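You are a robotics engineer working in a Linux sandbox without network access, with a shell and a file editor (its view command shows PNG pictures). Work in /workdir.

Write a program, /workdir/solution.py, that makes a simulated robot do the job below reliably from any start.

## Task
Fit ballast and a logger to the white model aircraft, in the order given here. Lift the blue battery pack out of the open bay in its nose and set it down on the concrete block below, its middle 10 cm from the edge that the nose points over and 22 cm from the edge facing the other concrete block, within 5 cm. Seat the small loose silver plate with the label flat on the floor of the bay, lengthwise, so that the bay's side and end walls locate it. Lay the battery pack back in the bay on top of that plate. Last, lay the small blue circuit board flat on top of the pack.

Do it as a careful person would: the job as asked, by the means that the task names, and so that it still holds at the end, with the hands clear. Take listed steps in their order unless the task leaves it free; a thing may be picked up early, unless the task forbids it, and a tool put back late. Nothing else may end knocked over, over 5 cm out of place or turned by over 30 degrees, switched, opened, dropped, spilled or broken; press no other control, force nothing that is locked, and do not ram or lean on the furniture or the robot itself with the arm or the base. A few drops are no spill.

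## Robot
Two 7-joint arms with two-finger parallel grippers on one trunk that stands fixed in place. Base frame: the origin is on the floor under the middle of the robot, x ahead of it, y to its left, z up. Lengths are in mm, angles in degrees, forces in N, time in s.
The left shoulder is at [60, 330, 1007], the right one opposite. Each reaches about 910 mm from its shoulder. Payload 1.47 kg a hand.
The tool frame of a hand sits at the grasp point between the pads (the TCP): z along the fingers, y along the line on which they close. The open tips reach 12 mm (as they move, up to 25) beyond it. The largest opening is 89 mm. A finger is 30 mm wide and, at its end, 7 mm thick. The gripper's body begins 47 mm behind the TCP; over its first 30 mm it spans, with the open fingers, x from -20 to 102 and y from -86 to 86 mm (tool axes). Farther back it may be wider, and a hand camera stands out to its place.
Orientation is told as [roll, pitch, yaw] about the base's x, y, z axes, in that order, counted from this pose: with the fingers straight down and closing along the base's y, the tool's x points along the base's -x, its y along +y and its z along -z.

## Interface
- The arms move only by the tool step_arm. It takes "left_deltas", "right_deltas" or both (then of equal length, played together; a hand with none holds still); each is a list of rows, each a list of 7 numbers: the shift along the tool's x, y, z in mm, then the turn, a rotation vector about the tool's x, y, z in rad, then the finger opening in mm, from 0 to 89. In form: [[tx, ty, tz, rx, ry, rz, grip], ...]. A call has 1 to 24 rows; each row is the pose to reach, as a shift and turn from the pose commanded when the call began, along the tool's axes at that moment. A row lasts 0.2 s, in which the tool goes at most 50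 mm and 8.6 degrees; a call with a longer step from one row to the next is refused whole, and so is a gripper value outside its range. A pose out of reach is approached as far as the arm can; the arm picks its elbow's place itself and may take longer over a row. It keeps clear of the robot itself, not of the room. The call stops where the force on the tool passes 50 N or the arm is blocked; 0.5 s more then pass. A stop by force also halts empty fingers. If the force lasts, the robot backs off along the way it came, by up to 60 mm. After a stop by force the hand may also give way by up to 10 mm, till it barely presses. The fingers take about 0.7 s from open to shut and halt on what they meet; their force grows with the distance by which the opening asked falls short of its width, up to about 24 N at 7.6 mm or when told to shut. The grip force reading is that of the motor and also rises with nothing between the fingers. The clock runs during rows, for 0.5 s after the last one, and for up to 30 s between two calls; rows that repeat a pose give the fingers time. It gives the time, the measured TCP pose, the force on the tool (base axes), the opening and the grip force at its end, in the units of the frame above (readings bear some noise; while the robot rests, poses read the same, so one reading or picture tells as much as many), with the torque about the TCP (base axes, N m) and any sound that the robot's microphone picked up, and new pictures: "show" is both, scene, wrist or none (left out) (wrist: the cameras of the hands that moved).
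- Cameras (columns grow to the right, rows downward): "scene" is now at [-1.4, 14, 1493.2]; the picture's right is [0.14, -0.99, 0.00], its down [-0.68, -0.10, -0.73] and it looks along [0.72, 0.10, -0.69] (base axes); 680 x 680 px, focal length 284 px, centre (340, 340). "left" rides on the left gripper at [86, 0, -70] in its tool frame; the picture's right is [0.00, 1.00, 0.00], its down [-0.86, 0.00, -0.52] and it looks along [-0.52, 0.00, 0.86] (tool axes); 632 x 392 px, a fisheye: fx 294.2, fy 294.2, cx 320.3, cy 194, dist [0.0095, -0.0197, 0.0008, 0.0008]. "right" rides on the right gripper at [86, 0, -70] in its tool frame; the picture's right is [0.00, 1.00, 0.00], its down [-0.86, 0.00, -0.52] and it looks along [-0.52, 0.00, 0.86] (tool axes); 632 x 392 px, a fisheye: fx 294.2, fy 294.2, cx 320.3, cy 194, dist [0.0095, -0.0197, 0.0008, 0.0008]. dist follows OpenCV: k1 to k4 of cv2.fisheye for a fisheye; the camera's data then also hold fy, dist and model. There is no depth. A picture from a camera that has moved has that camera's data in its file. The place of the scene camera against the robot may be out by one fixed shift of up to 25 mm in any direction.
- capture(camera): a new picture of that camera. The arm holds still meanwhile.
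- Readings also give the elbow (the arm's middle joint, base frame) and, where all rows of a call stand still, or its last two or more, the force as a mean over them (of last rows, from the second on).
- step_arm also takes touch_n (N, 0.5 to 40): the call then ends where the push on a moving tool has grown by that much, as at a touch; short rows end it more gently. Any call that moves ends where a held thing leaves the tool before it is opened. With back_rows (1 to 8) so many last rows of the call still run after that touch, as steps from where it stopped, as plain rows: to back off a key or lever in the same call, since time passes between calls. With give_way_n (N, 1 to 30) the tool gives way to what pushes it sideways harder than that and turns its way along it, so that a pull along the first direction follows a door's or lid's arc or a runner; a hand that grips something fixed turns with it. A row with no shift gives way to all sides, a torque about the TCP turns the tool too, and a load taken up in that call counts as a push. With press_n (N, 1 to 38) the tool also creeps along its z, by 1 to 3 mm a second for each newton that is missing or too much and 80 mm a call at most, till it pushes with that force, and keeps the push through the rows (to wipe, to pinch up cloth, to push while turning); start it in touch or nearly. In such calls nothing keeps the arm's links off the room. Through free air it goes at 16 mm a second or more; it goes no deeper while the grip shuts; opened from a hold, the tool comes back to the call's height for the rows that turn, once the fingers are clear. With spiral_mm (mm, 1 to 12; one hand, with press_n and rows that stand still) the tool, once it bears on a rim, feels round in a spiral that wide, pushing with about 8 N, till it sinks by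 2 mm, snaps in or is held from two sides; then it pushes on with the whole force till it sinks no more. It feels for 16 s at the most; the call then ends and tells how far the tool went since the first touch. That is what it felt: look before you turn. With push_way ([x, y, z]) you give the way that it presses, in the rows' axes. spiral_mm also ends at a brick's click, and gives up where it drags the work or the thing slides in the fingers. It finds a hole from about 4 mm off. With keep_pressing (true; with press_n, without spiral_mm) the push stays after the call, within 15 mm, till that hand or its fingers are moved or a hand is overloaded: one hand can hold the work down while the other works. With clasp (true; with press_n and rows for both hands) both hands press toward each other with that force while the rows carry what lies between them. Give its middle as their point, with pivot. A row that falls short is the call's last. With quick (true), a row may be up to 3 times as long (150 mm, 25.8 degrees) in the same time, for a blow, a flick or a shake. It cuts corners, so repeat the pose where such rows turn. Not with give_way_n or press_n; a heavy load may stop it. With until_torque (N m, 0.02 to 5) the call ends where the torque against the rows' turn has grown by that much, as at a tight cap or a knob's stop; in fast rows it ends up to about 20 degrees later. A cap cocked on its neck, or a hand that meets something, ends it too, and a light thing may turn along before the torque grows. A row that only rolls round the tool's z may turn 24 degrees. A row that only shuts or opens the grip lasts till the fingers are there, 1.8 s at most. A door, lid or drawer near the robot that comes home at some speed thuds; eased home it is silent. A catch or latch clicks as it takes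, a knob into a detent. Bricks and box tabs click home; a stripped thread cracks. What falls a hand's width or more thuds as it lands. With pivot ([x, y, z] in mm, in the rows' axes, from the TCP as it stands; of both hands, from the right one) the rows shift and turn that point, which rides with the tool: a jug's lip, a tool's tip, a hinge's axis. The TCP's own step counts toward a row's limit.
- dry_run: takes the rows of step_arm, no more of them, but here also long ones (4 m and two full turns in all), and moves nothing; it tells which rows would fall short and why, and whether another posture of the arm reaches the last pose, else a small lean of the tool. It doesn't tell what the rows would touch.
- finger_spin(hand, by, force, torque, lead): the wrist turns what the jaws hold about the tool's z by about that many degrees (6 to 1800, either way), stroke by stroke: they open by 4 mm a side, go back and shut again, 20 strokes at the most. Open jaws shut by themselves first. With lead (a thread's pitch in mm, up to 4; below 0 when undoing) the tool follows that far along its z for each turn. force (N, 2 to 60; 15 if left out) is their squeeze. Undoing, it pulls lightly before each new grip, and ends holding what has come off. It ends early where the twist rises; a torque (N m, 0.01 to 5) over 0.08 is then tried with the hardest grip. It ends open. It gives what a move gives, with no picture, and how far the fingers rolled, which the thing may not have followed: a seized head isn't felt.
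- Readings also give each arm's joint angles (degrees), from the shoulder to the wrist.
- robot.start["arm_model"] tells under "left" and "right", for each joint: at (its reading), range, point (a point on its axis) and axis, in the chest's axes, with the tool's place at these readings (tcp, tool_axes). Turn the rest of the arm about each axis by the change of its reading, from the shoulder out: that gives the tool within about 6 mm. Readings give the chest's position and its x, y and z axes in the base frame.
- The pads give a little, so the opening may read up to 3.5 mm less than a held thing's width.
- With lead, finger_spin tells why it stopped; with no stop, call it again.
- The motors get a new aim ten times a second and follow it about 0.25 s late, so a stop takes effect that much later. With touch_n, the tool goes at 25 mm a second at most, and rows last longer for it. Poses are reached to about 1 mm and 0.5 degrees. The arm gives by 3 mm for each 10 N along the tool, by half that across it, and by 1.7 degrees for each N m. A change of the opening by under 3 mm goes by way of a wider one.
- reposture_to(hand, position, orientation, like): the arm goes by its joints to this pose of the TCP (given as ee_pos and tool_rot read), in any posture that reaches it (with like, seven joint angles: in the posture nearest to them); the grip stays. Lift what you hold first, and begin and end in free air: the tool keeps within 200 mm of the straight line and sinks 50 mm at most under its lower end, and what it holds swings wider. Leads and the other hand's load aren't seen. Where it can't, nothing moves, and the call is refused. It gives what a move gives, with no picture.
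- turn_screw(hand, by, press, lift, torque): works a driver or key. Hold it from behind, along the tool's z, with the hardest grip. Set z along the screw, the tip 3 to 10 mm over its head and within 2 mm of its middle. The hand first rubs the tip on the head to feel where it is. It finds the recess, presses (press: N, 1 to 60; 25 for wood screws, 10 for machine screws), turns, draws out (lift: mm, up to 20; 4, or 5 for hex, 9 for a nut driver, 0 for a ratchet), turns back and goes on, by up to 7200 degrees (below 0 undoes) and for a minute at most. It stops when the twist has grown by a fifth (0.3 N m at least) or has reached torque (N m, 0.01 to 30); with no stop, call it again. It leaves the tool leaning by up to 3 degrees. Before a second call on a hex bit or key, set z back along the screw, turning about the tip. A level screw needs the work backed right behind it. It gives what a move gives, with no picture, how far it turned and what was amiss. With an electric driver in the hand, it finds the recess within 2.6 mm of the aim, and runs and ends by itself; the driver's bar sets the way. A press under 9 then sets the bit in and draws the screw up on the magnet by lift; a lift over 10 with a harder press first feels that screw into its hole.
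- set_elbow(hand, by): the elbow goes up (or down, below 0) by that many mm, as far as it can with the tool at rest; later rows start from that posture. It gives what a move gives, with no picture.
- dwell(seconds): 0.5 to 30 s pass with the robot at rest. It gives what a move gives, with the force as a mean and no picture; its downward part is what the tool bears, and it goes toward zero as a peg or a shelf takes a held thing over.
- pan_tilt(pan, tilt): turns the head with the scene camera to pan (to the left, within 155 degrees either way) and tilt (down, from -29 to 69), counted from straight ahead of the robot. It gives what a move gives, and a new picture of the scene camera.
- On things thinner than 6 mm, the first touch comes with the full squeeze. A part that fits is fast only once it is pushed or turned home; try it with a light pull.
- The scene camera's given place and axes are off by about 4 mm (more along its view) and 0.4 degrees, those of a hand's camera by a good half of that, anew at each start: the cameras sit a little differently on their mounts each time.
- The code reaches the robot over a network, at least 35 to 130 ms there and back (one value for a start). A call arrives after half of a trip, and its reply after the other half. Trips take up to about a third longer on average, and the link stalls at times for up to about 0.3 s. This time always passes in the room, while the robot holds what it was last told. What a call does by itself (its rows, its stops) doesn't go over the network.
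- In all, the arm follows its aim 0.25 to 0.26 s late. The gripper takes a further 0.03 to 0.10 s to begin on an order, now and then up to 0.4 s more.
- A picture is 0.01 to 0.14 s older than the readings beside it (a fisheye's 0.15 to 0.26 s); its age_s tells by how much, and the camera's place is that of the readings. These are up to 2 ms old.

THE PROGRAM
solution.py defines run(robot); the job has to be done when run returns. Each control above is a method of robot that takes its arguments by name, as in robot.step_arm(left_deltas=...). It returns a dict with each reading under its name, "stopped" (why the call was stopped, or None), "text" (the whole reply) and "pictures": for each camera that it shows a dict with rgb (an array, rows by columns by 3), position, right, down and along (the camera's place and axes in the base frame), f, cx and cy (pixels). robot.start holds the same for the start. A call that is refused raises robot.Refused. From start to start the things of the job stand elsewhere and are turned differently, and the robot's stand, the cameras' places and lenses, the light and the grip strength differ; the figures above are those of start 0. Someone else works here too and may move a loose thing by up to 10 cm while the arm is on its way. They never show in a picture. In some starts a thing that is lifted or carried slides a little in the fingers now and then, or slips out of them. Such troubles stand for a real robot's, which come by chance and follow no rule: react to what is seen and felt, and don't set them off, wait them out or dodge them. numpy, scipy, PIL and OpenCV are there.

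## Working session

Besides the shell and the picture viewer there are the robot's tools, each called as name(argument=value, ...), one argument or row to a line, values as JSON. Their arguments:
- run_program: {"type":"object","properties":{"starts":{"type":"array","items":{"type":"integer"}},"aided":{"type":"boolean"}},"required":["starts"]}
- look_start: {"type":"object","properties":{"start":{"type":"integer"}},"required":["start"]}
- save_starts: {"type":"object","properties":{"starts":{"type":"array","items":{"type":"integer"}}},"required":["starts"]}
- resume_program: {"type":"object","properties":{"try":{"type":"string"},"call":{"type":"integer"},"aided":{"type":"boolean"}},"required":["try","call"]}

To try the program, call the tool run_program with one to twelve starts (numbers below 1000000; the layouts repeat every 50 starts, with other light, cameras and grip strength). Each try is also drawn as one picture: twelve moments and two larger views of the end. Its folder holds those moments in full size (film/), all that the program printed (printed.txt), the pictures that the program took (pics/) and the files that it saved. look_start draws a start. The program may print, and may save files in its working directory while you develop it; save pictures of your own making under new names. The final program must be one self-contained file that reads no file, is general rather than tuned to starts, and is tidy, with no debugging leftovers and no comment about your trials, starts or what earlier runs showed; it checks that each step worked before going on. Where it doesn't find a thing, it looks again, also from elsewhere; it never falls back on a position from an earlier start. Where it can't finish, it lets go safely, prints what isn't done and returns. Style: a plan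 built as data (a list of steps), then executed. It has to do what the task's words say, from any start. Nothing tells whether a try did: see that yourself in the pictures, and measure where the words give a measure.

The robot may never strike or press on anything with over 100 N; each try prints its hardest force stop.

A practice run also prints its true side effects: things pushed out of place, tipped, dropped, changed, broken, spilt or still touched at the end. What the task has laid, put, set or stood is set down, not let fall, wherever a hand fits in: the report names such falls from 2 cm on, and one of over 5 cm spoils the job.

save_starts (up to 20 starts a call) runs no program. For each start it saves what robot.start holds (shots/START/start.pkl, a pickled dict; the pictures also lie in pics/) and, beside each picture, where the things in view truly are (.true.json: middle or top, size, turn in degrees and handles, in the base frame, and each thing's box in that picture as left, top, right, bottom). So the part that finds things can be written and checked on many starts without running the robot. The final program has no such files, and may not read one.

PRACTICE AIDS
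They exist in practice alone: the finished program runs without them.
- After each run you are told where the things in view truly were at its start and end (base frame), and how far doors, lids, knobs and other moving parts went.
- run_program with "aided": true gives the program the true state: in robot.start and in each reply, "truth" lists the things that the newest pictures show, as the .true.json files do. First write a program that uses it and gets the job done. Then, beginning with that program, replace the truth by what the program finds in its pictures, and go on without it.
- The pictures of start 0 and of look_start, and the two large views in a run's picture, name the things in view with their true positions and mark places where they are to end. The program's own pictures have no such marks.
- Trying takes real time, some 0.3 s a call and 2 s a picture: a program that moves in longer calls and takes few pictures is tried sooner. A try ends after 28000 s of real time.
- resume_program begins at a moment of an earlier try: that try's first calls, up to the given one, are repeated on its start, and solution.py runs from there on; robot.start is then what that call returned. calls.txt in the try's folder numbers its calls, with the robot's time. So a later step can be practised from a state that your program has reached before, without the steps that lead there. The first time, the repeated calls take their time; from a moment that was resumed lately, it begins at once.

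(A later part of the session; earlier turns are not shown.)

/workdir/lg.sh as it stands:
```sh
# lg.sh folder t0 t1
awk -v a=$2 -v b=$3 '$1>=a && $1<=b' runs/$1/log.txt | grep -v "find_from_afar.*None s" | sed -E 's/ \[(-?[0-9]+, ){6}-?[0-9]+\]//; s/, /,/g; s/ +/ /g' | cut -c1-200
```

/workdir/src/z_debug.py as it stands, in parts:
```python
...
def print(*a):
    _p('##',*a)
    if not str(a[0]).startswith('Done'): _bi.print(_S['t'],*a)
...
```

```bash
cd /workdir; sh lg.sh 007_start25 60 200
```

```text
 60.2 . 40 l [656.0,32.5,589.0] [-0.1,9.2,145.5] w 41.9 0.0 F [-0.2,-0.8,0.0] 
 61.6 . 41 l [656.0,31.7,627.6] [-0.2,9.2,145.5] w 41.9 0.1 F [0.4,-0.7,0.2] 
 63.3 . 42 l [525.3,-50.3,627.8] [-0.3,24.8,145.5] w 41.9 0.2 F [-0.3,-0.6,0.8] 
 64.7 . 43 l [526.1,-49.7,741.4] [-0.3,24.9,145.5] w 88.7 0.0 F [0.8,0.1,-0.3] 
 65.7 . 44 l [526.5,-50.0,741.6] [-0.3,24.9,145.4] w 88.7 0.0 F [0.6,-0.6,0.5] PIC 
 65.7 find find_on_block v 9 battery pack [657.7,31.3,561.3,0.0,0.0,145.5] s 0.83 m 1.0 true [658.0,31.0,561.0] -124.0 0 ERR [-0.3 0.3 0.3]
 65.7 ## Done: set the battery pack down on the block
 67.8 . 45 l [526.5,-50.0,741.6] [-0.3,24.9,145.5] w 88.7 0.1 F [0.4,0.6,0.4] 
 68.8 . 46 l [526.5,-50.0,741.5] [-0.3,24.9,145.5] w 88.7 0.0 F [0.0,-0.9,-0.2] PIC 
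 68.8 find find_on_block v 10 plate [561.3,-114.0,550.4,0.0,-0.0,-64.0] s 0.97 m 0.92 true [561.0,-114.0,552.0] -64.0 0 ERR [ 0.3 0. -1.6]
 68.8 Grip(turn=180,lean=5,shift=0,width=30,gap=7)
 72.0 . 47 l [524.2,-51.0,628.3] [-0.3,24.9,145.4] w 88.7 0.0 F [-0.6,-0.2,-0.6] 
 74.0 . 48 l [559.3,-112.3,626.6] [-0.1,4.5,115.8] w 88.7 0.2 F [0.2,-0.5,0.6] 
 75.2 . 49 l [559.1,-112.4,626.7] [-0.1,4.5,115.8] w 44.3 0.0 F [0.3,-0.1,0.2] 
 76.3 . 50 l [559.1,-112.4,626.7] [-0.1,4.5,115.8] w 44.3 0.0 F [0.2,0.5,-0.2] PIC 
 76.3 find hover v 11 plate [560.9,-114.3,551.0,0.0,0.2,-64.3] s 0.94 m 0.99 true [561.0,-114.0,552.0] -64.0 0 ERR [-0.1 -0.3 -1. ]
 78.0 . 51 l [559.9,-113.3,592.2] [-0.1,4.5,115.8] w 44.3 0.0 F [-0.5,-0.6,0.1] 
 78.8 . 52 l [560.0,-112.0,592.0] [-0.1,4.5,115.8] w 44.3 0.0 F [-0.5,-0.4,-0.4] 
 82.2 . 53 l [559.6,-112.3,574.7] [0.0,4.5,115.8] w 44.4 0.1 F [0.1,-1.2,0.2] T stopped in row 14 (left hand): touch
 82.9 . 54 l [559.9,-111.8,575.8] [-0.1,4.5,115.8] w 43.9 0.0 F [-0.7,0.0,-0.6] 
 84.3 . 55 l [560.2,-112.1,577.3] [0.0,4.5,115.8] w 30.1 27.1 F [0.0,0.7,2.1] 
 86.0 . 56 l [559.9,-112.6,626.6] [-0.1,4.5,115.8] w 30.1 27.8 F [-0.1,-0.1,-0.7] 
 87.6 . 57 l [524.9,-49.8,626.9] [-0.3,4.8,145.5] w 30.1 27.6 F [-0.1,0.0,-0.2] 
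 90.8 . 58 l [523.8,-49.1,1071.9] [0.0,5.2,145.5] w 30.1 27.8 F [0.5,0.1,-1.2] 
 92.6 . 59 l [617.9,102.7,1073.3] [0.0,5.3,145.4] w 30.1 27.9 F [-0.8,-0.6,-0.4] 
 93.4 . 60 l [618.3,103.9,1086.9] [0.0,5.2,145.5] w 30.1 27.6 F [-0.6,-1.5,-0.1] 
 94.4 . 61 l [618.4,104.0,1087.4] [0.0,5.3,145.5] w 30.1 27.6 F [0.4,-1.1,-0.7] PIC 
 94.4 bay 12 [663.8,73.8,995.9,0.0,-0.0,145.6] 0.76 true [663.0,74.0,995.0]
 95.2 . 62 l [618.6,104.1,1071.1] [0.0,5.3,145.5] w 30.1 28.0 F [-0.4,-0.6,-1.5] 
 96.3 . 63 l [659.3,75.9,1071.4] [0.0,5.2,145.5] w 30.1 27.5 F [0.0,0.6,-0.4] 
 97.0 . 64 l [659.2,76.3,1071.1] [0.0,5.3,145.5] w 30.1 28.0 F [-0.8,-0.2,-0.5] 
 98.0 . 65 l [659.2,76.3,1071.0] [0.0,5.3,145.5] w 30.1 27.8 F [-0.3,0.3,-0.9] PIC 
 98.0 find check_hold v 13 plate [661.2,74.8,1045.4,0.4,-0.7,-34.6] s 0.89 m 0.83 true [661.0,75.0,1046.0] -35.0 3 ERR [ 0.2 -0.2 -0.6]
 98.9 . 66 l [659.3,76.2,1071.5] [0.0,5.3,145.5] w 0.0 22.0 F [-0.2,-0.1,-0.4] stopped in row 1 (left hand): the held thing left the tool heard: thud
 98.9 ## Setback: it slipped out of the fingers
 100.0 . 67 l [642.3,88.8,1071.5] [0.2,14.9,146.0] w 0.0 21.9 F [0.2,-0.1,0.6] 
 101.4 . 68 l [642.4,88.7,1071.3] [0.2,14.8,145.9] w 88.9 0.1 F [-1.5,0.2,-0.1] 
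 102.5 . 69 l [642.4,88.7,1071.3] [0.2,14.8,145.9] w 88.9 0.1 F [0.2,-0.9,-0.2] PIC 
 102.5 find locate v 14 plate None s 0.68 m 0.27 true [612.0,34.0,552.0] -59.0 180
 103.7 . 70 l [611.8,78.9,1070.9] [0.1,15.2,145.8] w 88.9 0.1 F [-0.2,0.5,0.0] 
 104.5 . 71 l [612.0,76.5,1090.9] [0.1,15.1,145.6] w 88.9 0.0 F [-0.3,-0.5,-0.6] 
 105.5 . 72 l [611.8,77.5,1090.7] [0.0,15.1,145.7] w 88.9 0.0 F [-0.1,0.4,0.4] PIC 
 105.5 find locate v 15 plate [690.3,47.8,997.2,-6.5,0.6,-124.5] s 0.62 m 0.44 true [612.0,34.0,552.0] -59.0 180 ERR [ 78.3 13.8 445.2]
 105.5 Grip(turn=270,lean=15,shift=0,width=60,gap=7)
 107.2 . 73 l [611.9,78.7,1071.4] [0.0,15.2,145.7] w 88.9 0.0 F [0.5,-1.0,0.8] 
 108.6 . 74 l [685.3,52.0,1070.9] [0.0,14.9,145.7] w 88.9 0.1 F [1.2,0.8,0.0] 
 109.6 . 75 l [685.2,51.7,1071.1] [0.0,14.9,145.6] w 73.7 0.0 F [-0.1,0.4,-0.1] 
 110.6 . 76 l [685.2,51.7,1071.1] [0.0,14.9,145.6] w 73.7 0.2 F [0.2,0.7,-0.5] PIC 
 110.6 find hover v 16 plate None s 0.55 m None true [612.0,34.0,552.0] -59.0 180
 110.6 ## Setback: the plate is no longer where it was
 111.8 . 77 l [643.6,88.3,1071.0] [0.1,15.1,145.6] w 73.7 0.0 F [-0.4,0.8,-0.1] 
 112.8 . 78 l [643.7,87.8,1071.4] [0.0,15.0,145.6] w 88.8 0.0 F [-0.2,0.9,0.9] 
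 113.8 . 79 l [643.7,87.8,1071.4] [0.0,15.0,145.6] w 88.8 0.0 F [-0.2,-0.7,0.0] PIC 
 113.8 find locate v 17 plate None s 0.67 m 0.28 true [612.0,34.0,552.0] -59.0 180
 115.0 . 80 l [612.1,79.8,1070.9] [0.0,15.2,145.6] w 88.8 0.0 F [-0.6,0.7,0.5] 
 115.8 . 81 l [612.5,79.7,1090.4] [0.0,15.0,145.6] w 88.8 0.2 F [-0.4,-0.7,-0.1] 
 116.8 . 82 l [612.6,80.1,1090.4] [0.0,15.0,145.6] w 88.8 0.1 F [0.3,-0.6,-0.1] PIC 
 116.8 find locate v 18 plate [691.0,48.4,996.4,-3.5,-3.8,-125.1] s 0.62 m 0.46 true [612.0,34.0,552.0] -59.0 180 ERR [ 79. 14.4 444.4]
 116.8 Grip(turn=270,lean=15,shift=0,width=60,gap=7)
 118.6 . 83 l [612.2,80.1,1071.1] [0.0,15.1,145.6] w 88.8 0.1 F [1.0,-0.4,-0.6] 
 119.9 . 84 l [686.5,52.3,1071.9] [0.1,14.8,145.2] w 88.8 0.1 F [-0.6,0.7,-1.2] 
 120.9 . 85 l [686.4,52.2,1072.2] [0.1,14.8,145.2] w 74.0 0.0 F [0.1,0.7,0.3] 
 121.9 . 86 l [686.4,52.2,1072.1] [0.1,14.8,145.2] w 74.0 0.1 F [-0.3,-0.7,-0.5] PIC 
 121.9 find hover v 19 plate None s 0.58 m None true [612.0,34.0,552.0] -59.0 180
 121.9 ## Setback: the plate is no longer where it was
 123.1 . 87 l [643.1,90.8,1072.8] [0.2,15.1,145.7] w 74.0 0.0 F [0.9,0.4,0.1] 
 124.1 . 88 l [642.9,89.9,1072.8] [0.2,15.0,145.7] w 88.7 0.0 F [0.4,-0.2,0.0] 
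 125.1 . 89 l [642.9,89.9,1072.7] [0.2,15.0,145.7] w 88.7 0.0 F [-0.5,-0.3,0.1] PIC 
 125.1 find locate v 20 plate None s 0.66 m 0.24 true [612.0,34.0,552.0] -59.0 180
 126.3 . 90 l [612.9,80.2,1071.9] [0.2,15.1,145.6] w 88.7 0.0 F [0.2,-0.2,-0.8] 
 127.1 . 91 l [613.1,79.6,1091.1] [0.2,15.0,145.6] w 88.7 0.1 F [-0.7,-0.7,0.8] 
 128.1 . 92 l [613.0,80.2,1091.6] [0.2,15.0,145.7] w 88.7 0.1 F [0.7,0.2,-0.9] PIC 
 128.1 find locate v 21 plate [653.4,63.3,1001.9,11.2,-3.0,-38.3] s 0.61 m 0.41 true [612.0,34.0,552.0] -59.0 180 ERR [ 41.4 29.3 449.9]
 128.1 Grip(turn=180,lean=5,shift=0,width=30,gap=7)
 129.3 . 93 l [613.6,79.4,1072.3] [0.2,15.0,145.7] w 88.7 0.0 F [0.1,0.4,0.1] 
 130.4 . 94 l [651.4,67.1,1071.6] [0.0,5.1,142.0] w 88.7 0.0 F [0.4,0.7,-1.0] 
 131.6 . 95 l [651.7,65.7,1072.0] [-0.1,5.1,141.8] w 44.1 0.0 F [0.7,0.5,0.7] 
 132.6 . 96 l [651.7,65.7,1072.0] [-0.1,5.1,141.8] w 44.1 0.1 F [0.3,0.1,0.0] PIC 
 132.6 find hover v 22 plate None s 0.55 m None true [612.0,34.0,552.0] -59.0 180
 132.6 ## Setback: the plate is no longer where it was
 133.8 . 97 l [643.0,88.7,1070.3] [0.2,15.2,145.7] w 44.1 0.0 F [0.0,-0.3,-0.9] 
 135.0 . 98 l [642.8,88.7,1071.2] [0.1,15.2,145.6] w 88.7 0.0 F [-0.7,-0.5,-0.3] 
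 136.0 . 99 l [642.8,88.6,1071.2] [0.1,15.2,145.6] w 88.7 0.0 F [-0.5,0.0,0.2] PIC 
 136.0 find locate v 23 plate None s 0.68 m 0.34 true [612.0,34.0,552.0] -59.0 180
 137.2 . 100 l [613.1,78.4,1071.4] [0.1,15.3,145.6] w 88.7 0.0 F [0.6,-0.3,-0.2] 
 138.2 . 101 l [612.9,79.9,1090.8] [0.1,15.2,145.6] w 88.7 0.1 F [-0.6,0.3,-0.6] 
 139.2 . 102 l [612.8,79.9,1090.8] [0.1,15.2,145.6] w 88.7 0.0 F [0.2,0.5,0.3] PIC 
 139.2 find locate v 24 plate [620.2,107.9,988.1,11.9,3.4,-125.6] s 0.62 m 0.55 true [612.0,34.0,552.0] -59.0 180 ERR [ 8.2 73.9 436.1]
 139.2 Grip(turn=0,lean=5,shift=0,width=30,gap=7)
 140.3 . 103 l [612.8,79.6,1070.2] [0.2,15.2,145.7] w 88.7 0.0 F [-0.3,0.8,-0.4] 
 143.5 . 104 l [619.3,106.7,1070.7] [-0.2,5.0,-125.4] w 88.7 0.0 F [-0.1,0.2,-0.7] 
 144.9 . 105 l [619.1,106.7,1070.8] [-0.1,5.0,-125.4] w 44.1 0.0 F [0.9,-0.2,0.5] 
 145.9 . 106 l [619.1,106.7,1070.8] [-0.1,5.0,-125.4] w 44.1 0.0 F [-0.3,0.5,1.0] PIC 
 145.9 find hover v 25 plate [622.3,111.5,986.1,-6.2,1.1,-124.6] s 0.66 m 0.55 true [612.0,34.0,552.0] -59.0 180 ERR [ 10.3 77.5 434.1]
 147.5 . 107 l [619.9,110.4,1045.0] [-0.1,5.0,-124.5] w 44.1 0.1 F [0.4,0.3,-0.2] 
 148.3 . 108 l [620.9,109.3,1046.0] [-0.1,5.0,-124.5] w 44.1 0.0 F [-0.1,-0.2,0.8] 
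 149.1 . 109 l [620.9,110.6,1047.1] [-0.1,5.0,-124.5] w 44.1 0.0 F [0.2,0.2,-0.7] 
 151.7 . 110 l [620.9,110.2,1037.1] [-0.2,4.9,-124.5] w 44.1 0.2 F [-0.5,-0.2,1.1] T stopped in row 10 (left hand): touch
 151.7 ## Setback: a finger came down on something beside the plate
 153.2 . 111 l [622.4,110.0,1071.8] [-0.1,5.0,-124.5] w 44.1 0.2 F [0.6,-0.2,-0.1] 
 156.4 . 112 l [644.1,86.5,1070.8] [0.0,15.3,145.6] w 44.1 0.0 F [0.0,0.3,-0.2] 
 157.6 . 113 l [644.1,86.6,1070.7] [0.0,15.3,145.5] w 88.7 0.1 F [0.1,0.7,0.4] 
 158.6 . 114 l [644.1,86.6,1070.7] [0.0,15.3,145.5] w 88.7 0.0 F [0.1,0.0,0.1] PIC 
 158.6 find locate v 26 plate None s 0.7 m 0.32 true [612.0,34.0,552.0] -59.0 180
 160.4 . 115 l [615.0,79.3,1070.9] [0.0,15.3,145.6] w 88.7 0.2 F [-0.3,0.4,0.3] 
 161.3 . 116 l [613.3,79.6,1090.4] [0.0,15.3,145.6] w 88.7 0.1 F [0.0,0.2,0.4] 
 162.3 . 117 l [613.4,79.6,1091.4] [0.0,15.3,145.5] w 88.7 0.0 F [-0.3,-0.2,0.1] PIC 
 162.3 find locate v 27 plate [690.5,48.2,1000.2,-1.4,-7.9,-125.5] s 0.62 m 0.46 true [612.0,34.0,552.0] -59.0 180 ERR [ 78.5 14.2 448.2]
 162.3 Grip(turn=270,lean=15,shift=0,width=60,gap=7)
 164.1 . 118 l [612.6,80.6,1071.6] [0.0,15.3,145.6] w 88.7 0.0 F [0.2,-0.3,0.5] 
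 165.3 . 119 l [687.8,51.4,1071.7] [-0.2,14.8,144.6] w 88.7 0.0 F [-0.9,-1.1,0.6] 
 166.3 . 120 l [687.9,51.9,1072.2] [-0.1,14.8,144.6] w 73.8 0.1 F [0.8,-1.2,0.3] 
 167.3 . 121 l [687.8,52.0,1072.2] [-0.1,14.9,144.6] w 73.8 0.0 F [0.1,0.3,0.2] PIC 
 167.3 find hover v 28 plate None s 0.58 m None true [612.0,34.0,552.0] -59.0 180
 167.3 ## Setback: the plate is no longer where it was
 168.4 . 122 l [644.7,88.1,1071.4] [0.0,15.2,145.5] w 73.8 0.0 F [-0.6,0.1,-0.5] 
 169.4 . 123 l [644.7,88.2,1071.6] [0.0,15.0,145.5] w 88.7 0.0 F [0.1,0.2,0.8] 
 170.4 . 124 l [644.7,88.2,1071.6] [0.0,15.0,145.5] w 88.7 0.1 F [0.0,0.3,0.8] PIC 
 170.4 find locate v 29 plate None s 0.69 m 0.34 true [612.0,34.0,552.0] -59.0 180
 171.6 . 125 l [613.9,79.1,1070.9] [0.0,15.1,145.5] w 88.7 0.2 F [-0.3,0.8,-0.5] 
 172.5 . 126 l [612.8,80.2,1089.7] [0.0,15.0,145.5] w 88.7 0.0 F [0.1,0.8,-0.4] 
 173.4 . 127 l [612.9,80.5,1089.9] [0.0,15.0,145.5] w 88.7 0.1 F [-0.9,-0.8,-0.6] PIC 
 173.4 find locate v 30 plate [653.0,63.9,999.4,9.1,-3.2,-38.3] s 0.61 m 0.42 true [612.0,34.0,552.0] -59.0 180 ERR [ 41. 29.9 447.4]
 173.4 Grip(turn=180,lean=5,shift=0,width=30,gap=7)
 174.6 . 128 l [613.3,80.3,1070.1] [-0.1,15.1,145.5] w 88.7 0.0 F [-0.8,0.3,0.4] 
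 175.8 . 129 l [652.5,65.8,1069.2] [-0.1,5.0,141.6] w 88.7 0.0 F [0.4,0.3,-0.9] 
 177.0 . 130 l [652.5,65.7,1069.7] [-0.1,5.1,141.6] w 44.2 0.1 F [-0.7,-0.3,-0.1] 
 178.0 . 131 l [652.5,65.7,1069.7] [-0.1,5.1,141.6] w 44.2 0.1 F [-0.3,-0.5,-0.5] PIC 
 178.0 find hover v 31 plate None s 0.53 m None true [612.0,34.0,552.0] -59.0 180
 178.0 ## Setback: the plate is no longer where it was
 179.9 . 132 l [643.5,87.6,1070.9] [0.0,15.0,145.7] w 44.2 0.0 F [-0.5,-0.3,0.0] 
 181.1 . 133 l [643.5,87.5,1070.9] [0.0,15.0,145.6] w 88.8 0.1 F [0.3,-0.5,0.5] 
 182.2 . 134 l [643.5,87.5,1070.9] [0.0,15.0,145.6] w 88.8 0.1 F [0.3,-0.1,-1.0] PIC 
 182.2 find locate v 32 plate None s 0.68 m 0.32 true [612.0,34.0,552.0] -59.0 180
 183.2 . 135 l [612.3,80.7,1069.7] [0.0,15.1,145.8] w 88.8 0.0 F [-0.1,1.2,-0.1] 
 184.3 . 136 l [612.8,78.1,1092.1] [-0.1,15.1,145.7] w 88.8 0.0 F [0.1,0.8,0.1] 
 185.3 . 137 l [612.8,78.6,1091.1] [-0.1,15.1,145.6] w 88.8 0.0 F [0.5,-0.1,-0.6] PIC 
 185.3 find locate v 33 plate [690.1,48.3,1000.4,-3.0,-6.7,-125.3] s 0.63 m 0.45 true [612.0,34.0,552.0] -59.0 180 ERR [ 78.1 14.3 448.4]
 185.3 Grip(turn=270,lean=15,shift=0,width=60,gap=7)
 187.7 . 138 l [613.3,80.0,1072.2] [-0.1,15.1,145.6] w 88.8 0.1 F [0.3,0.2,-0.1] 
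 189.7 . 139 l [685.1,51.5,1071.7] [0.2,15.2,144.8] w 88.8 0.0 F [-0.5,0.5,-0.1] 
 191.4 . 140 l [684.6,51.2,1070.6] [0.3,15.1,144.8] w 73.3 0.1 F [0.5,-0.5,-0.9] 
 192.4 . 141 l [684.6,51.4,1071.0] [0.2,15.2,144.8] w 73.3 0.0 F [0.0,0.1,0.0] PIC 
 192.4 find hover v 34 plate None s 0.56 m None true [612.0,34.0,552.0] -59.0 180
 192.4 ## Setback: the plate is no longer where it was
 194.6 . 142 l [476.1,-12.7,1069.9] [0.1,25.3,145.7] w 73.3 0.2 F [1.6,1.0,0.3] 
 195.8 . 143 l [476.0,-14.9,1145.4] [0.0,25.4,145.6] w 89.1 0.1 F [0.1,0.3,0.0] 
 195.8 ## Not done: put the plate on the floor of the bay; press the plate home; lay the battery pack on the plate; lay the circuit board on the pack; get the hand clear
```

```bash
cd /workdir; for s in 10 12 14 15 20 22 24 32 6 1 16; do echo "=== $s"; python3 - <<E
import re
L=open('runs/007_start$s/log.txt').read().split('\n')
C=[l for l in L if '    . ' in l]
def w(l):
    m=re.search(r' w ([\d.]+) ([\d.]+)',l);return float(m[1]),float(m[2])
for i in range(2,len(C)-1):
    if w(C[i])[1]>10 and w(C[i-1])[1]<5 and w(C[i])[0]>5 and 'touch' in C[i-2]:
        for l in C[i-2:i+1]: print(re.sub(r' +',' ',re.sub(r' \[(-?\d+, ){6}-?\d+\]','',l))[:130])
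        print()
E
done
```

```text
=== 10
 113.7 . 75 l [602.3, -133.8, 575.9] [0.0, 10.0, 140.0] w 43.6 0.3 F [-0.2, 0.7, 0.4] T stopped in row 14 (left hand): touch
 114.6 . 76 l [602.1, -134.2, 577.0] [0.1, 10.0, 140.0] w 43.6 0.0 F [-0.7, -0.1, -0.6] 
 115.8 . 77 l [602.4, -134.3, 577.9] [0.0, 10.1, 140.0] w 30.1 28.6 F [0.5, -0.2, 1.9] 

 215.2 . 140 l [640.6, -75.3, 569.9] [-0.2, 9.8, 129.0] w 74.0 0.2 F [-0.2, 1.0, 1.1] T stopped in row 15 (left hand): touch
 216.1 . 141 l [640.5, -75.7, 572.9] [-0.3, 9.8, 129.0] w 74.0 0.2 F [0.4, -0.7, -0.6] 
 217.5 . 142 l [640.9, -75.7, 573.7] [-0.3, 9.8, 129.0] w 60.1 28.0 F [-1.2, 0.0, 0.0] 

 258.9 . 168 l [553.3, -49.8, 573.3] [0.0, 4.8, 146.0] w 54.2 0.0 F [-0.3, -0.2, 1.5] T stopped in row 13 (left hand): touch
 259.7 . 169 l [552.3, -49.8, 575.6] [0.0, 4.9, 146.0] w 54.2 0.1 F [0.3, -0.7, -0.4] 
 261.0 . 170 l [552.3, -49.8, 575.7] [0.0, 4.8, 146.0] w 40.1 27.9 F [0.7, -0.7, -0.2] 

=== 12
 96.5 . 64 l [577.6, 42.1, 576.2] [-0.1, 10.2, 158.7] w 43.5 0.0 F [-0.3, 0.1, 0.4] T stopped in row 14 (left hand): touch
 97.3 . 65 l [576.8, 42.6, 577.4] [-0.2, 10.2, 158.7] w 43.5 0.1 F [-0.4, 0.2, 0.1] 
 98.9 . 66 l [577.0, 42.6, 577.6] [-0.2, 10.2, 158.7] w 29.9 28.1 F [0.2, -0.8, 0.1] 

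 189.8 . 126 l [652.3, -37.6, 574.4] [0.1, 9.9, 92.5] w 53.2 0.1 F [-0.1, 0.3, 0.8] T stopped in row 14 (left hand): touch
 190.6 . 127 l [652.2, -37.6, 576.7] [0.1, 9.9, 92.5] w 53.2 0.1 F [0.6, -0.7, -0.2] 
 191.8 . 128 l [652.2, -37.7, 576.7] [0.1, 9.9, 92.5] w 40.0 27.9 F [0.8, 0.1, 0.7] 

=== 14
 87.1 . 57 l [501.6, -61.3, 574.8] [0.1, 4.6, 171.6] w 44.3 0.3 F [-0.8, 0.1, -0.2] T stopped in row 14 (left hand): touch
 87.8 . 58 l [502.7, -61.6, 575.7] [0.1, 4.6, 171.7] w 44.3 0.2 F [-0.7, 0.3, 0.2] 
 89.0 . 59 l [502.7, -62.0, 577.3] [0.2, 4.6, 171.6] w 30.0 27.9 F [-1.0, 0.3, 2.8] 

 181.7 . 122 l [572.5, -131.3, 573.5] [0.0, 5.2, -161.6] w 53.6 0.6 F [-0.7, 0.3, 1.1] T stopped in row 13 (left hand): touch
 182.5 . 123 l [572.6, -131.4, 575.8] [0.0, 5.2, -161.6] w 53.6 0.1 F [0.6, -0.6, -0.3] 
 184.2 . 124 l [572.5, -131.4, 576.1] [0.0, 5.2, -162.0] w 40.1 27.7 F [0.1, 0.5, -0.5] 

=== 15
 81.7 . 50 l [590.6, 63.7, 575.0] [0.0, 5.1, -128.9] w 43.3 0.0 F [-0.1, -0.1, 1.0] T stopped in row 13 (left hand): touch
 82.6 . 51 l [590.7, 64.0, 576.9] [0.0, 5.1, -128.9] w 43.3 0.1 F [-0.2, 0.6, -0.4] 
 84.0 . 52 l [590.7, 63.9, 577.0] [0.0, 5.1, -128.9] w 30.0 28.3 F [-0.6, 0.5, 1.1] 

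 194.2 . 119 l [546.1, -178.1, 568.8] [-0.2, 5.1, 127.9] w 74.0 0.1 F [0.2, -0.7, 0.5] T stopped in row 13 (left hand): touch
 195.1 . 120 l [546.0, -178.1, 572.8] [-0.2, 5.1, 127.9] w 74.0 0.0 F [-0.2, 0.4, 0.7] 
 196.8 . 121 l [545.9, -178.3, 572.9] [-0.3, 5.1, 127.9] w 59.8 27.6 F [-0.3, -0.8, 0.1] 

=== 20
 81.6 . 53 l [510.0, -11.7, 574.9] [0.0, 4.8, -155.6] w 44.0 0.1 F [-0.6, 0.6, 0.7] T stopped in row 13 (left hand): touch
 82.4 . 54 l [509.9, -11.7, 576.0] [0.0, 4.8, -155.6] w 44.0 0.0 F [-0.5, 0.0, 0.6] 
 83.6 . 55 l [510.3, -12.3, 577.6] [-0.1, 4.9, -155.3] w 29.9 23.3 F [-0.5, -0.3, 2.7] 

 102.2 . 65 l [530.6, -12.3, 567.8] [-0.1, 0.0, 164.0] w 73.4 0.1 F [-1.5, 1.0, 0.0] T stopped in row 14 (left hand): touch
 103.0 . 66 l [529.9, -12.3, 571.3] [-0.1, 0.0, 164.0] w 73.4 0.1 F [0.2, -0.6, -0.1] 
 104.4 . 67 l [530.1, -12.1, 571.4] [-0.1, 0.0, 164.0] w 60.1 23.4 F [-0.4, 0.4, 0.6] 

 140.9 . 90 l [502.0, -45.9, 574.7] [-0.1, 5.0, 100.9] w 44.4 0.6 F [-0.3, -0.3, 0.2] T stopped in row 12 (left hand): touch
 141.7 . 91 l [501.7, -46.9, 576.4] [-0.2, 5.0, 100.9] w 44.4 0.2 F [-0.5, -0.8, -0.6] 
 142.8 . 92 l [501.8, -46.2, 577.5] [-0.2, 5.0, 100.9] w 30.2 24.0 F [0.9, -1.3, 1.8] 

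 228.7 . 147 l [568.3, -44.4, 573.5] [0.2, 4.8, 99.5] w 54.1 0.0 F [-0.8, 0.3, 0.9] T stopped in row 13 (left hand): touch
 229.4 . 148 l [568.1, -43.5, 575.3] [0.2, 4.8, 99.5] w 54.1 0.1 F [-0.7, 0.9, -0.9] 
 230.8 . 149 l [568.2, -43.6, 575.4] [0.2, 4.8, 99.4] w 39.7 23.9 F [0.4, 0.2, -0.5] 

=== 22
 83.2 . 54 l [508.2, -40.3, 567.7] [-0.2, -0.1, -132.4] w 73.9 0.3 F [-0.4, -0.1, 0.6] T stopped in row 15 (left hand): touch
 84.1 . 55 l [507.3, -40.8, 571.0] [-0.2, -0.2, -132.4] w 73.9 0.0 F [0.1, 0.5, 0.9] 
 85.8 . 56 l [507.7, -40.9, 571.4] [-0.1, -0.1, -132.4] w 60.1 28.1 F [0.3, 0.0, 2.1] 

 126.5 . 80 l [481.5, -34.9, 573.9] [0.1, 0.0, 131.3] w 43.3 0.0 F [-0.4, -0.2, 0.3] T stopped in row 12 (left hand): touch
 127.3 . 81 l [481.9, -36.0, 575.0] [0.2, 0.0, 131.2] w 43.3 0.1 F [-0.9, 0.5, 0.1] 
 128.7 . 82 l [482.0, -36.0, 575.2] [0.2, 0.1, 131.3] w 29.9 28.1 F [-0.4, 0.0, 0.2] 

=== 24
 80.2 . 55 l [439.8, -11.3, 573.9] [0.0, -0.2, 118.9] w 43.6 0.1 F [-0.1, -0.2, -0.9] T stopped in row 12 (left hand): touch
 81.0 . 56 l [439.6, -11.3, 575.1] [0.0, -0.1, 118.8] w 43.6 0.1 F [-0.1, 0.6, -0.3] 
 82.2 . 57 l [439.6, -11.4, 575.2] [0.0, -0.1, 118.8] w 30.2 23.2 F [0.6, -0.7, 0.4] 

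=== 32
 85.5 . 58 l [533.8, 3.7, 574.0] [-0.2, -0.7, 170.5] w 43.8 0.1 F [0.1, 0.7, 1.2] T stopped in row 12 (left hand): touch
 86.3 . 59 l [534.9, 4.0, 574.9] [-0.2, -0.7, 170.4] w 43.8 0.0 F [-0.4, 0.3, 0.2] 
 87.6 . 60 l [534.8, 3.7, 575.2] [-0.2, -0.7, 170.4] w 30.1 25.0 F [-1.4, -0.3, -0.3] 

 210.1 . 145 l [516.6, 101.2, 572.3] [0.3, -0.1, 132.3] w 53.6 0.0 F [0.1, -1.0, 0.4] T stopped in row 13 (left hand): touch
 210.8 . 146 l [516.6, 101.3, 574.5] [0.3, -0.1, 132.3] w 53.6 0.1 F [-0.6, -0.6, 0.2] 
 212.5 . 147 l [516.9, 101.2, 574.5] [0.3, -0.1, 132.3] w 40.0 24.6 F [1.2, -1.1, 0.4] 

=== 6
 77.3 . 53 l [415.0, 25.5, 573.8] [0.0, 0.0, -171.3] w 43.6 0.1 F [0.0, -0.9, -0.7] T stopped in row 13 (left hand): touch
 78.1 . 54 l [415.1, 25.4, 575.1] [0.1, 0.0, -171.3] w 43.6 0.0 F [0.2, 0.5, 1.0] 
 79.3 . 55 l [415.1, 25.4, 575.1] [0.0, 0.0, -171.7] w 29.7 27.7 F [-1.1, 0.1, -0.6] 

 162.6 . 117 l [532.6, 123.4, 1025.3] [-0.2, -0.2, 144.7] w 44.3 0.8 F [0.2, 1.2, -0.8] T stopped in row 14 (left hand): touch
 163.4 . 118 l [532.5, 122.5, 1027.3] [-0.1, -0.1, 144.6] w 44.2 0.1 F [0.2, -0.1, 0.7] 
 165.0 . 119 l [532.8, 122.8, 1027.6] [-0.1, -0.1, 144.6] w 30.1 27.7 F [-0.1, -0.2, 0.5] 

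 285.8 . 205 l [475.7, -104.7, 572.6] [0.3, -0.1, 84.2] w 54.0 0.1 F [0.2, -0.2, 0.1] T stopped in row 14 (left hand): touch
 286.6 . 206 l [475.8, -103.7, 573.7] [0.4, -0.2, 84.2] w 54.0 0.1 F [0.3, -0.4, 0.7] 
 287.8 . 207 l [475.3, -104.0, 574.4] [0.3, -0.1, 84.2] w 40.0 27.8 F [0.1, 0.0, 0.4] 

=== 1
 86.3 . 59 l [536.8, 32.2, 574.0] [0.2, -0.2, 82.5] w 43.8 0.0 F [-0.4, -0.1, 0.6] T stopped in row 13 (left hand): touch
 87.0 . 60 l [535.5, 32.4, 574.8] [0.2, -0.2, 82.5] w 43.8 0.1 F [-0.3, 0.5, 0.0] 
 88.2 . 61 l [535.6, 31.8, 575.2] [0.2, -0.2, 82.5] w 30.2 25.8 F [-0.2, -0.5, 0.5] 

 108.3 . 73 l [530.9, 30.3, 573.6] [-0.1, 0.0, 104.4] w 44.2 0.2 F [-0.2, -1.4, 0.8] T stopped in row 13 (left hand): touch
 109.0 . 74 l [530.9, 29.4, 574.7] [-0.1, 0.1, 104.4] w 44.2 0.1 F [-0.1, 0.5, -0.2] 
 110.4 . 75 l [531.0, 29.9, 575.1] [-0.1, 0.0, 104.5] w 30.0 26.2 F [0.4, -1.4, 1.2] 

=== 16
 87.2 . 60 l [415.9, -37.2, 573.7] [0.0, 0.0, 126.6] w 43.5 0.1 F [0.2, 0.2, 0.9] T stopped in row 14 (left hand): touch
 87.9 . 61 l [415.8, -37.4, 575.0] [0.0, 0.0, 126.6] w 43.5 0.0 F [0.1, 0.7, 0.0] 
 89.1 . 62 l [415.7, -37.3, 575.3] [0.0, 0.0, 126.6] w 29.9 27.4 F [-0.2, 0.3, 0.4] 
```

```bash
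cd /workdir; sh lg.sh 007_start24 85 140; echo; sh lg.sh 007_start6 80 230 | grep -v "^ [0-9.]* \. .*F \[[^]]*\] *$"
```

```text
 85.2 . 59 l [417.2,-12.9,625.2] [-0.2,0.4,145.4] w 30.2 22.1 F [0.3,-0.8,-0.7] 
 88.4 . 60 l [417.6,-12.1,1071.0] [0.1,0.2,145.9] w 30.2 22.5 F [0.2,-0.1,-0.8] 
 90.2 . 61 l [518.1,134.5,1069.6] [0.2,0.2,145.7] w 30.2 22.6 F [-1.1,-0.6,-0.9] 
 91.0 . 62 l [518.8,134.5,1084.4] [-0.1,0.0,145.7] w 30.2 22.4 F [-0.6,-0.2,-0.1] 
 92.0 . 63 l [518.8,134.8,1084.4] [-0.1,0.1,145.8] w 30.2 22.8 F [0.3,0.6,-0.9] PIC 
 92.0 bay 12 [557.7,109.4,994.2,0.0,-0.0,145.6] 0.8 true [557.0,109.0,995.0]
 92.8 . 64 l [518.8,135.3,1069.6] [-0.1,0.1,145.8] w 30.2 22.6 F [-0.4,-0.8,-0.6] 
 93.8 . 65 l [557.0,109.8,1069.9] [-0.1,0.1,145.8] w 30.2 22.7 F [0.0,1.2,0.0] 
 94.6 . 66 l [557.0,109.7,1069.6] [-0.1,0.1,145.8] w 30.2 23.2 F [0.4,0.5,-1.0] 
 95.5 . 67 l [557.0,109.7,1069.7] [-0.1,0.1,145.8] w 30.2 22.5 F [0.6,0.8,0.1] PIC 
 95.5 find check_hold v 13 plate [557.6,109.4,1045.5,0.2,1.9,-34.4] s 0.91 m 0.89 true [557.0,110.0,1046.0] -34.0 0 ERR [ 0.6 -0.6 -0.5]
 97.0 . 68 l [555.9,110.7,1039.5] [0.1,2.1,145.7] w 30.2 22.3 F [-0.2,0.0,0.6] 
 97.8 . 69 l [556.8,109.4,1039.6] [0.1,2.0,145.7] w 30.2 22.4 F [-0.1,0.1,-0.7] 
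 98.6 . 70 l [557.2,110.6,1039.0] [0.2,2.0,145.7] w 30.2 23.2 F [-0.1,-0.4,-0.9] 
 101.0 . 71 l [556.3,110.8,1028.0] [0.1,2.0,145.7] w 30.2 22.9 F [-0.9,-0.6,0.7] T stopped in row 9 (left hand): touch
 102.6 . 72 l [556.7,110.4,1027.9] [0.1,2.0,145.7] w 34.1 0.1 F [-0.7,-0.2,-0.5] 
 103.8 . 73 l [556.7,110.4,1027.9] [0.1,2.0,145.7] w 41.8 0.0 F [1.0,-0.8,-0.1] 
 105.2 . 74 l [556.3,109.8,1069.6] [0.1,2.0,145.8] w 41.8 0.1 F [0.7,-0.1,-0.8] 
 106.2 . 75 l [536.3,122.4,1069.2] [-0.2,15.2,145.5] w 41.8 0.0 F [-1.0,-0.1,-0.4] 
 107.3 . 76 l [536.3,122.3,1068.9] [0.0,15.2,145.7] w 89.0 0.1 F [0.2,0.3,0.1] 
 108.3 . 77 l [536.3,122.3,1068.9] [0.0,15.2,145.7] w 89.0 0.2 F [-0.3,-0.7,0.3] PIC 
 108.3 find locate v 14 plate [558.8,110.1,1005.5,-1.8,-8.8,-33.1] s 0.88 m 0.63 true [556.0,111.0,996.0] -34.0 0 ERR [ 2.8 -0.9 9.5]
 108.3 Grip(turn=180,lean=0,shift=0,width=30,gap=7)
 109.8 . 78 l [559.0,108.3,1069.5] [-0.2,0.1,147.0] w 89.0 0.1 F [1.1,0.1,0.3] 
 111.0 . 79 l [558.9,108.3,1069.5] [-0.1,0.1,147.0] w 43.9 0.0 F [0.6,0.2,-0.3] 
 112.0 . 80 l [558.9,108.3,1069.5] [-0.1,0.1,147.0] w 43.9 0.1 F [-0.5,-0.2,0.4] PIC 
 112.0 find hover v 15 plate [561.7,108.3,1005.6,-1.1,-5.8,-33.8] s 0.93 m 0.72 true [556.0,111.0,996.0] -34.0 0 ERR [ 5.7 -2.7 9.6]
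 113.6 . 81 l [561.9,107.8,1042.2] [-0.1,0.1,146.1] w 43.9 0.0 F [-0.5,0.3,-0.3] 
 117.0 . 82 l [561.4,107.6,1023.2] [-0.1,0.1,146.1] w 43.9 0.0 F [-0.5,-0.3,-0.2] T 
 118.7 . 83 l [561.0,106.6,1023.5] [0.0,0.1,145.8] w 41.4 22.5 F [-0.5,-2.7,-0.1] 
 119.7 . 84 l [561.3,108.1,1023.5] [0.0,0.1,146.3] w 44.1 0.1 F [-1.1,-0.1,-0.2] 
 119.7 ## Setback: the fingers missed the plate
 120.7 . 85 l [560.7,108.9,1069.6] [0.0,0.0,146.3] w 43.4 0.1 F [0.3,-0.5,0.2] 
 121.8 . 86 l [536.8,122.3,1069.9] [0.2,15.0,145.8] w 43.4 0.3 F [0.1,-0.1,-0.4] 
 123.0 . 87 l [536.8,122.2,1070.0] [0.1,14.9,145.8] w 88.8 0.0 F [-1.0,0.7,0.0] 
 124.0 . 88 l [536.8,122.2,1070.1] [0.1,14.9,145.8] w 88.8 0.0 F [-0.3,0.7,0.6] PIC 
 124.0 find locate v 16 plate [558.6,110.0,1004.1,-1.0,-7.5,-33.3] s 0.91 m 0.62 true [556.0,111.0,996.0] -34.0 0 ERR [ 2.6 -1. 8.1]
 124.0 Grip(turn=180,lean=0,shift=0,width=30,gap=7)
 125.5 . 89 l [558.0,110.3,1070.2] [0.2,0.0,146.7] w 88.8 0.1 F [0.2,0.1,0.0] 
 126.7 . 90 l [558.0,109.9,1069.3] [0.3,0.0,146.6] w 44.0 0.2 F [-0.1,0.4,0.4] 
 127.7 . 91 l [558.0,109.9,1069.3] [0.3,0.0,146.6] w 44.0 0.1 F [0.1,-0.3,0.2] PIC 
 127.7 find hover v 17 plate [556.0,110.9,995.3,0.1,0.5,-34.3] s 0.93 m 0.96 true [556.0,111.0,996.0] -34.0 0 ERR [ 0. -0.1 -0.7]
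 129.2 . 92 l [556.0,110.9,1043.3] [0.3,0.0,145.7] w 44.0 0.0 F [0.0,0.2,-0.1] 
 132.6 . 93 l [556.0,110.6,1023.0] [0.3,0.0,145.7] w 44.0 0.2 F [-0.2,0.4,0.2] T 
 133.8 . 94 l [555.8,110.2,1023.1] [0.3,0.0,145.7] w 40.5 22.6 F [-1.4,-1.0,-0.3] 
 134.8 . 95 l [555.8,110.3,1023.1] [0.3,0.0,145.7] w 43.6 0.0 F [-0.6,1.1,1.3] 
 134.8 ## Setback: the fingers missed the plate
 135.8 . 96 l [556.0,111.2,1070.6] [0.2,0.1,145.6] w 43.6 0.1 F [0.5,-1.1,-0.4] 
 137.0 . 97 l [537.3,123.9,1069.9] [0.2,15.0,145.6] w 43.6 0.0 F [-0.7,0.2,0.5] 
 138.4 . 98 l [537.3,123.6,1069.9] [0.2,15.0,145.6] w 88.6 0.0 F [-0.3,-0.2,-0.1] 
 139.3 . 99 l [537.3,123.6,1070.0] [0.2,15.0,145.6] w 88.6 0.0 F [-0.6,0.4,-0.2] PIC 
 139.3 find locate v 18 plate [558.5,110.4,1005.3,-1.8,-10.6,-33.4] s 0.9 m 0.64 true [556.0,111.0,996.0] -34.0 0 ERR [ 2.5 -0.6 9.3]
 139.3 Grip(turn=180,lean=0,shift=0,width=30,gap=7)

 89.6 . 61 l [520.8,137.3,1083.8] [0.4,0.0,145.6] w 29.7 28.4 F [0.5,0.4,-1.2] PIC 
 89.6 bay 11 [557.7,109.1,995.3,-0.0,-0.0,145.6] 0.8 true [557.0,109.0,995.0]
 93.2 . 65 l [558.4,110.8,1069.1] [0.3,0.0,145.6] w 29.7 27.6 F [-0.9,-0.3,-0.1] PIC 
 93.2 find check_hold v 12 plate [559.5,110.0,1043.7,0.4,-0.9,145.6] s 0.86 m 0.86 true [559.0,110.0,1045.0] 146.0 1 ERR [ 0.5 0. -1.3]
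 99.0 . 69 l [555.8,110.0,1027.7] [-0.1,0.8,145.2] w 29.7 27.3 F [-0.4,-0.6,0.7] T 
 99.0 ## Setback: the plate did not come to rest at the right height
 102.7 . 73 l [521.9,136.5,1083.7] [0.3,-0.1,145.2] w 29.7 28.4 F [-0.7,-0.4,-1.1] PIC 
 102.7 bay 13 [557.5,109.1,995.1,-0.0,-0.0,145.6] 0.74 true [557.0,109.0,995.0]
 106.4 . 77 l [558.1,111.3,1069.1] [0.0,1.0,145.3] w 29.7 27.5 F [-1.0,-0.2,-0.4] PIC 
 106.4 find check_hold v 14 plate [559.4,110.5,1043.4,0.2,-0.1,145.3] s 0.86 m 0.88 true [560.0,110.0,1045.0] 145.0 1 ERR [-0.6 0.5 -1.6]
 111.9 . 81 l [556.9,109.0,1027.7] [0.0,1.0,145.3] w 29.7 28.3 F [-0.3,0.4,-0.1] T 
 111.9 ## Setback: the plate did not come to rest at the right height
 115.7 . 85 l [520.9,137.5,1084.1] [0.2,0.0,145.3] w 29.7 28.4 F [-0.1,-0.1,0.8] PIC 
 115.7 bay 15 [557.8,109.1,994.7,-0.0,-0.0,145.6] 0.76 true [557.0,109.0,995.0]
 117.0 . 86 l [520.7,137.3,1069.7] [0.2,0.0,145.3] w 0.3 18.9 F [-0.5,-0.7,-0.5] stopped in row 1 (left hand): the held thing left the tool
 117.0 ## Setback: it slipped out of the fingers
 120.5 . 89 l [537.6,123.5,1070.3] [-0.1,15.0,145.7] w 88.5 0.0 F [0.8,0.2,0.1] PIC 
 120.5 find locate v 16 plate [529.8,125.7,1003.7,-0.2,-1.4,144.7] s 0.75 m 0.77 true [531.0,125.0,1003.0] 145.0 12 ERR [-1.2 0.7 0.7]
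 120.5 Grip(turn=0,lean=0,shift=0,width=30,gap=7)
 124.5 . 92 l [529.6,125.7,1070.0] [-0.2,0.0,144.8] w 43.5 0.1 F [0.4,-0.1,0.6] PIC 
 124.5 find hover v 17 plate [528.8,126.5,1004.0,0.7,-0.5,-35.6] s 0.73 m 0.78 true [531.0,125.0,1003.0] 145.0 12 ERR [-2.2 1.5 1. ]
 129.5 . 94 l [529.4,126.8,1024.2] [-0.2,0.0,144.4] w 43.5 0.2 F [-0.9,0.4,-0.6] T 
 133.0 ## Setback: the fingers missed the plate
 137.3 . 100 l [537.0,122.9,1069.4] [0.1,14.9,145.5] w 88.3 0.1 F [-0.4,0.1,-0.5] PIC 
 137.3 find locate v 18 plate [533.0,123.7,1004.2,3.8,-5.6,145.0] s 0.75 m 0.71 true [531.0,125.0,1003.0] 145.0 12 ERR [ 2. -1.3 1.2]
 137.3 Grip(turn=0,lean=0,shift=0,width=30,gap=7)
 139.7 . 102 l [533.8,123.8,1070.4] [0.1,0.2,145.1] w 44.3 0.1 F [-0.4,0.5,0.5] PIC 
 139.7 find hover v 19 plate [528.2,127.0,1002.5,0.7,0.5,-35.5] s 0.77 m 0.74 true [531.0,125.0,1003.0] 145.0 12 ERR [-2.8 2. -0.5]
 144.7 . 104 l [528.5,127.0,1024.0] [-0.3,-0.1,144.6] w 44.3 0.1 F [-0.9,0.5,0.4] T 
 147.8 ## Setback: the fingers missed the plate
 152.2 . 110 l [536.5,123.5,1069.9] [0.1,14.8,145.8] w 88.9 0.2 F [-0.3,0.8,0.3] PIC 
 152.2 find locate v 20 plate [528.7,126.6,1003.8,0.5,-3.6,-34.8] s 0.74 m 0.73 true [531.0,125.0,1003.0] 145.0 12 ERR [-2.3 1.6 0.8]
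 152.2 Grip(turn=180,lean=0,shift=0,width=30,gap=7)
 155.9 . 113 l [529.2,126.2,1070.3] [-0.1,-0.1,145.1] w 44.3 0.1 F [0.1,0.2,0.9] PIC 
 155.9 find hover v 21 plate [533.2,123.4,1002.8,-2.7,-3.5,144.7] s 0.75 m 0.67 true [531.0,125.0,1003.0] 145.0 12 ERR [ 2.2 -1.6 -0.2]
 162.6 . 117 l [532.6,123.4,1025.3] [-0.2,-0.2,144.7] w 44.3 0.8 F [0.2,1.2,-0.8] T stopped in row 14 (left hand): touch
 169.0 . 123 l [520.4,134.3,1083.8] [0.3,0.1,145.6] w 30.1 27.7 F [0.2,-0.2,-0.9] PIC 
 169.0 bay 22 [557.7,109.0,994.6,-0.0,-0.0,145.7] 0.76 true [557.0,109.0,995.0]
 172.6 . 127 l [558.0,107.7,1069.0] [0.3,0.1,145.6] w 30.1 27.8 F [0.2,-0.1,-0.5] PIC 
 172.6 find check_hold v 23 plate [556.7,108.6,1041.2,-0.6,5.4,-33.6] s 0.68 m 0.7 true [556.0,109.0,1044.0] 146.0 12 ERR [ 0.7 -0.4 -2.8]
 178.2 . 131 l [555.8,109.5,1028.8] [-0.3,5.9,145.0] w 30.1 27.7 F [0.6,-0.6,2.8] T 
 178.2 ## Setback: the plate did not come to rest at the right height
 181.9 . 135 l [520.6,134.9,1085.0] [0.0,0.1,145.8] w 30.1 27.2 F [0.0,1.1,-0.5] PIC 
 181.9 bay 24 [557.7,109.3,994.5,-0.0,-0.0,145.7] 0.76 true [557.0,109.0,995.0]
 185.4 . 139 l [556.7,108.9,1070.7] [-0.2,5.7,144.8] w 30.1 27.3 F [-0.5,0.6,-0.5] PIC 
 185.4 find check_hold v 25 plate [557.4,108.7,1043.1,-0.4,1.8,-34.2] s 0.7 m 0.76 true [557.0,109.0,1046.0] 146.0 6 ERR [ 0.4 -0.3 -2.9]
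 191.2 . 143 l [555.9,109.4,1029.5] [-0.5,7.9,144.8] w 30.1 27.5 F [-0.3,-0.6,1.0] T stopped in row 11 (left hand): touch
 197.9 . 149 l [537.9,123.0,1069.0] [-0.2,14.7,145.7] w 88.7 0.0 F [0.1,-1.0,-0.9] PIC 
 197.9 find locate v 26 plate [556.7,109.2,995.0,0.7,0.8,145.6] s 0.91 m 0.88 true [557.0,109.0,996.0] 146.0 0 ERR [-0.3 0.2 -1. ]
 197.9 ## Done: put the plate on the floor of the bay
 205.2 . 153 l [558.4,108.6,1022.9] [-0.2,-0.1,145.5] w 0.0 22.1 F [1.0,0.3,-0.5] T stopped in row 10 (left hand): touch
 205.2 ## Done: press the plate home
 212.1 . 157 l [417.2,-14.8,742.9] [0.3,25.0,145.8] w 88.8 0.1 F [-0.5,-0.7,-0.1] PIC 
 212.1 find find_on_block v 27 battery pack [546.1,68.0,559.4,0.0,0.0,145.6] s 0.81 m 1.0 true [547.0,67.0,561.0] -124.0 0 ERR [-0.9 1. -1.6]
 212.1 Grip(turn=0,lean=10,shift=0,width=30,gap=7)
 218.5 . 161 l [541.1,71.3,626.9] [0.0,9.8,145.6] w 43.6 0.0 F [-0.6,-0.5,-0.4] PIC 
 218.5 find hover v 28 battery pack [546.9,67.1,562.0,-0.0,0.1,145.8] s 0.89 m 1.0 true [547.0,67.0,561.0] -124.0 0 ERR [-0.1 0.1 1. ]
 224.2 . 165 l [542.7,70.4,586.3] [0.0,9.7,145.6] w 43.6 0.0 F [-0.5,0.2,0.7] T 
 227.0 ## Setback: the fingers missed the battery pack
```

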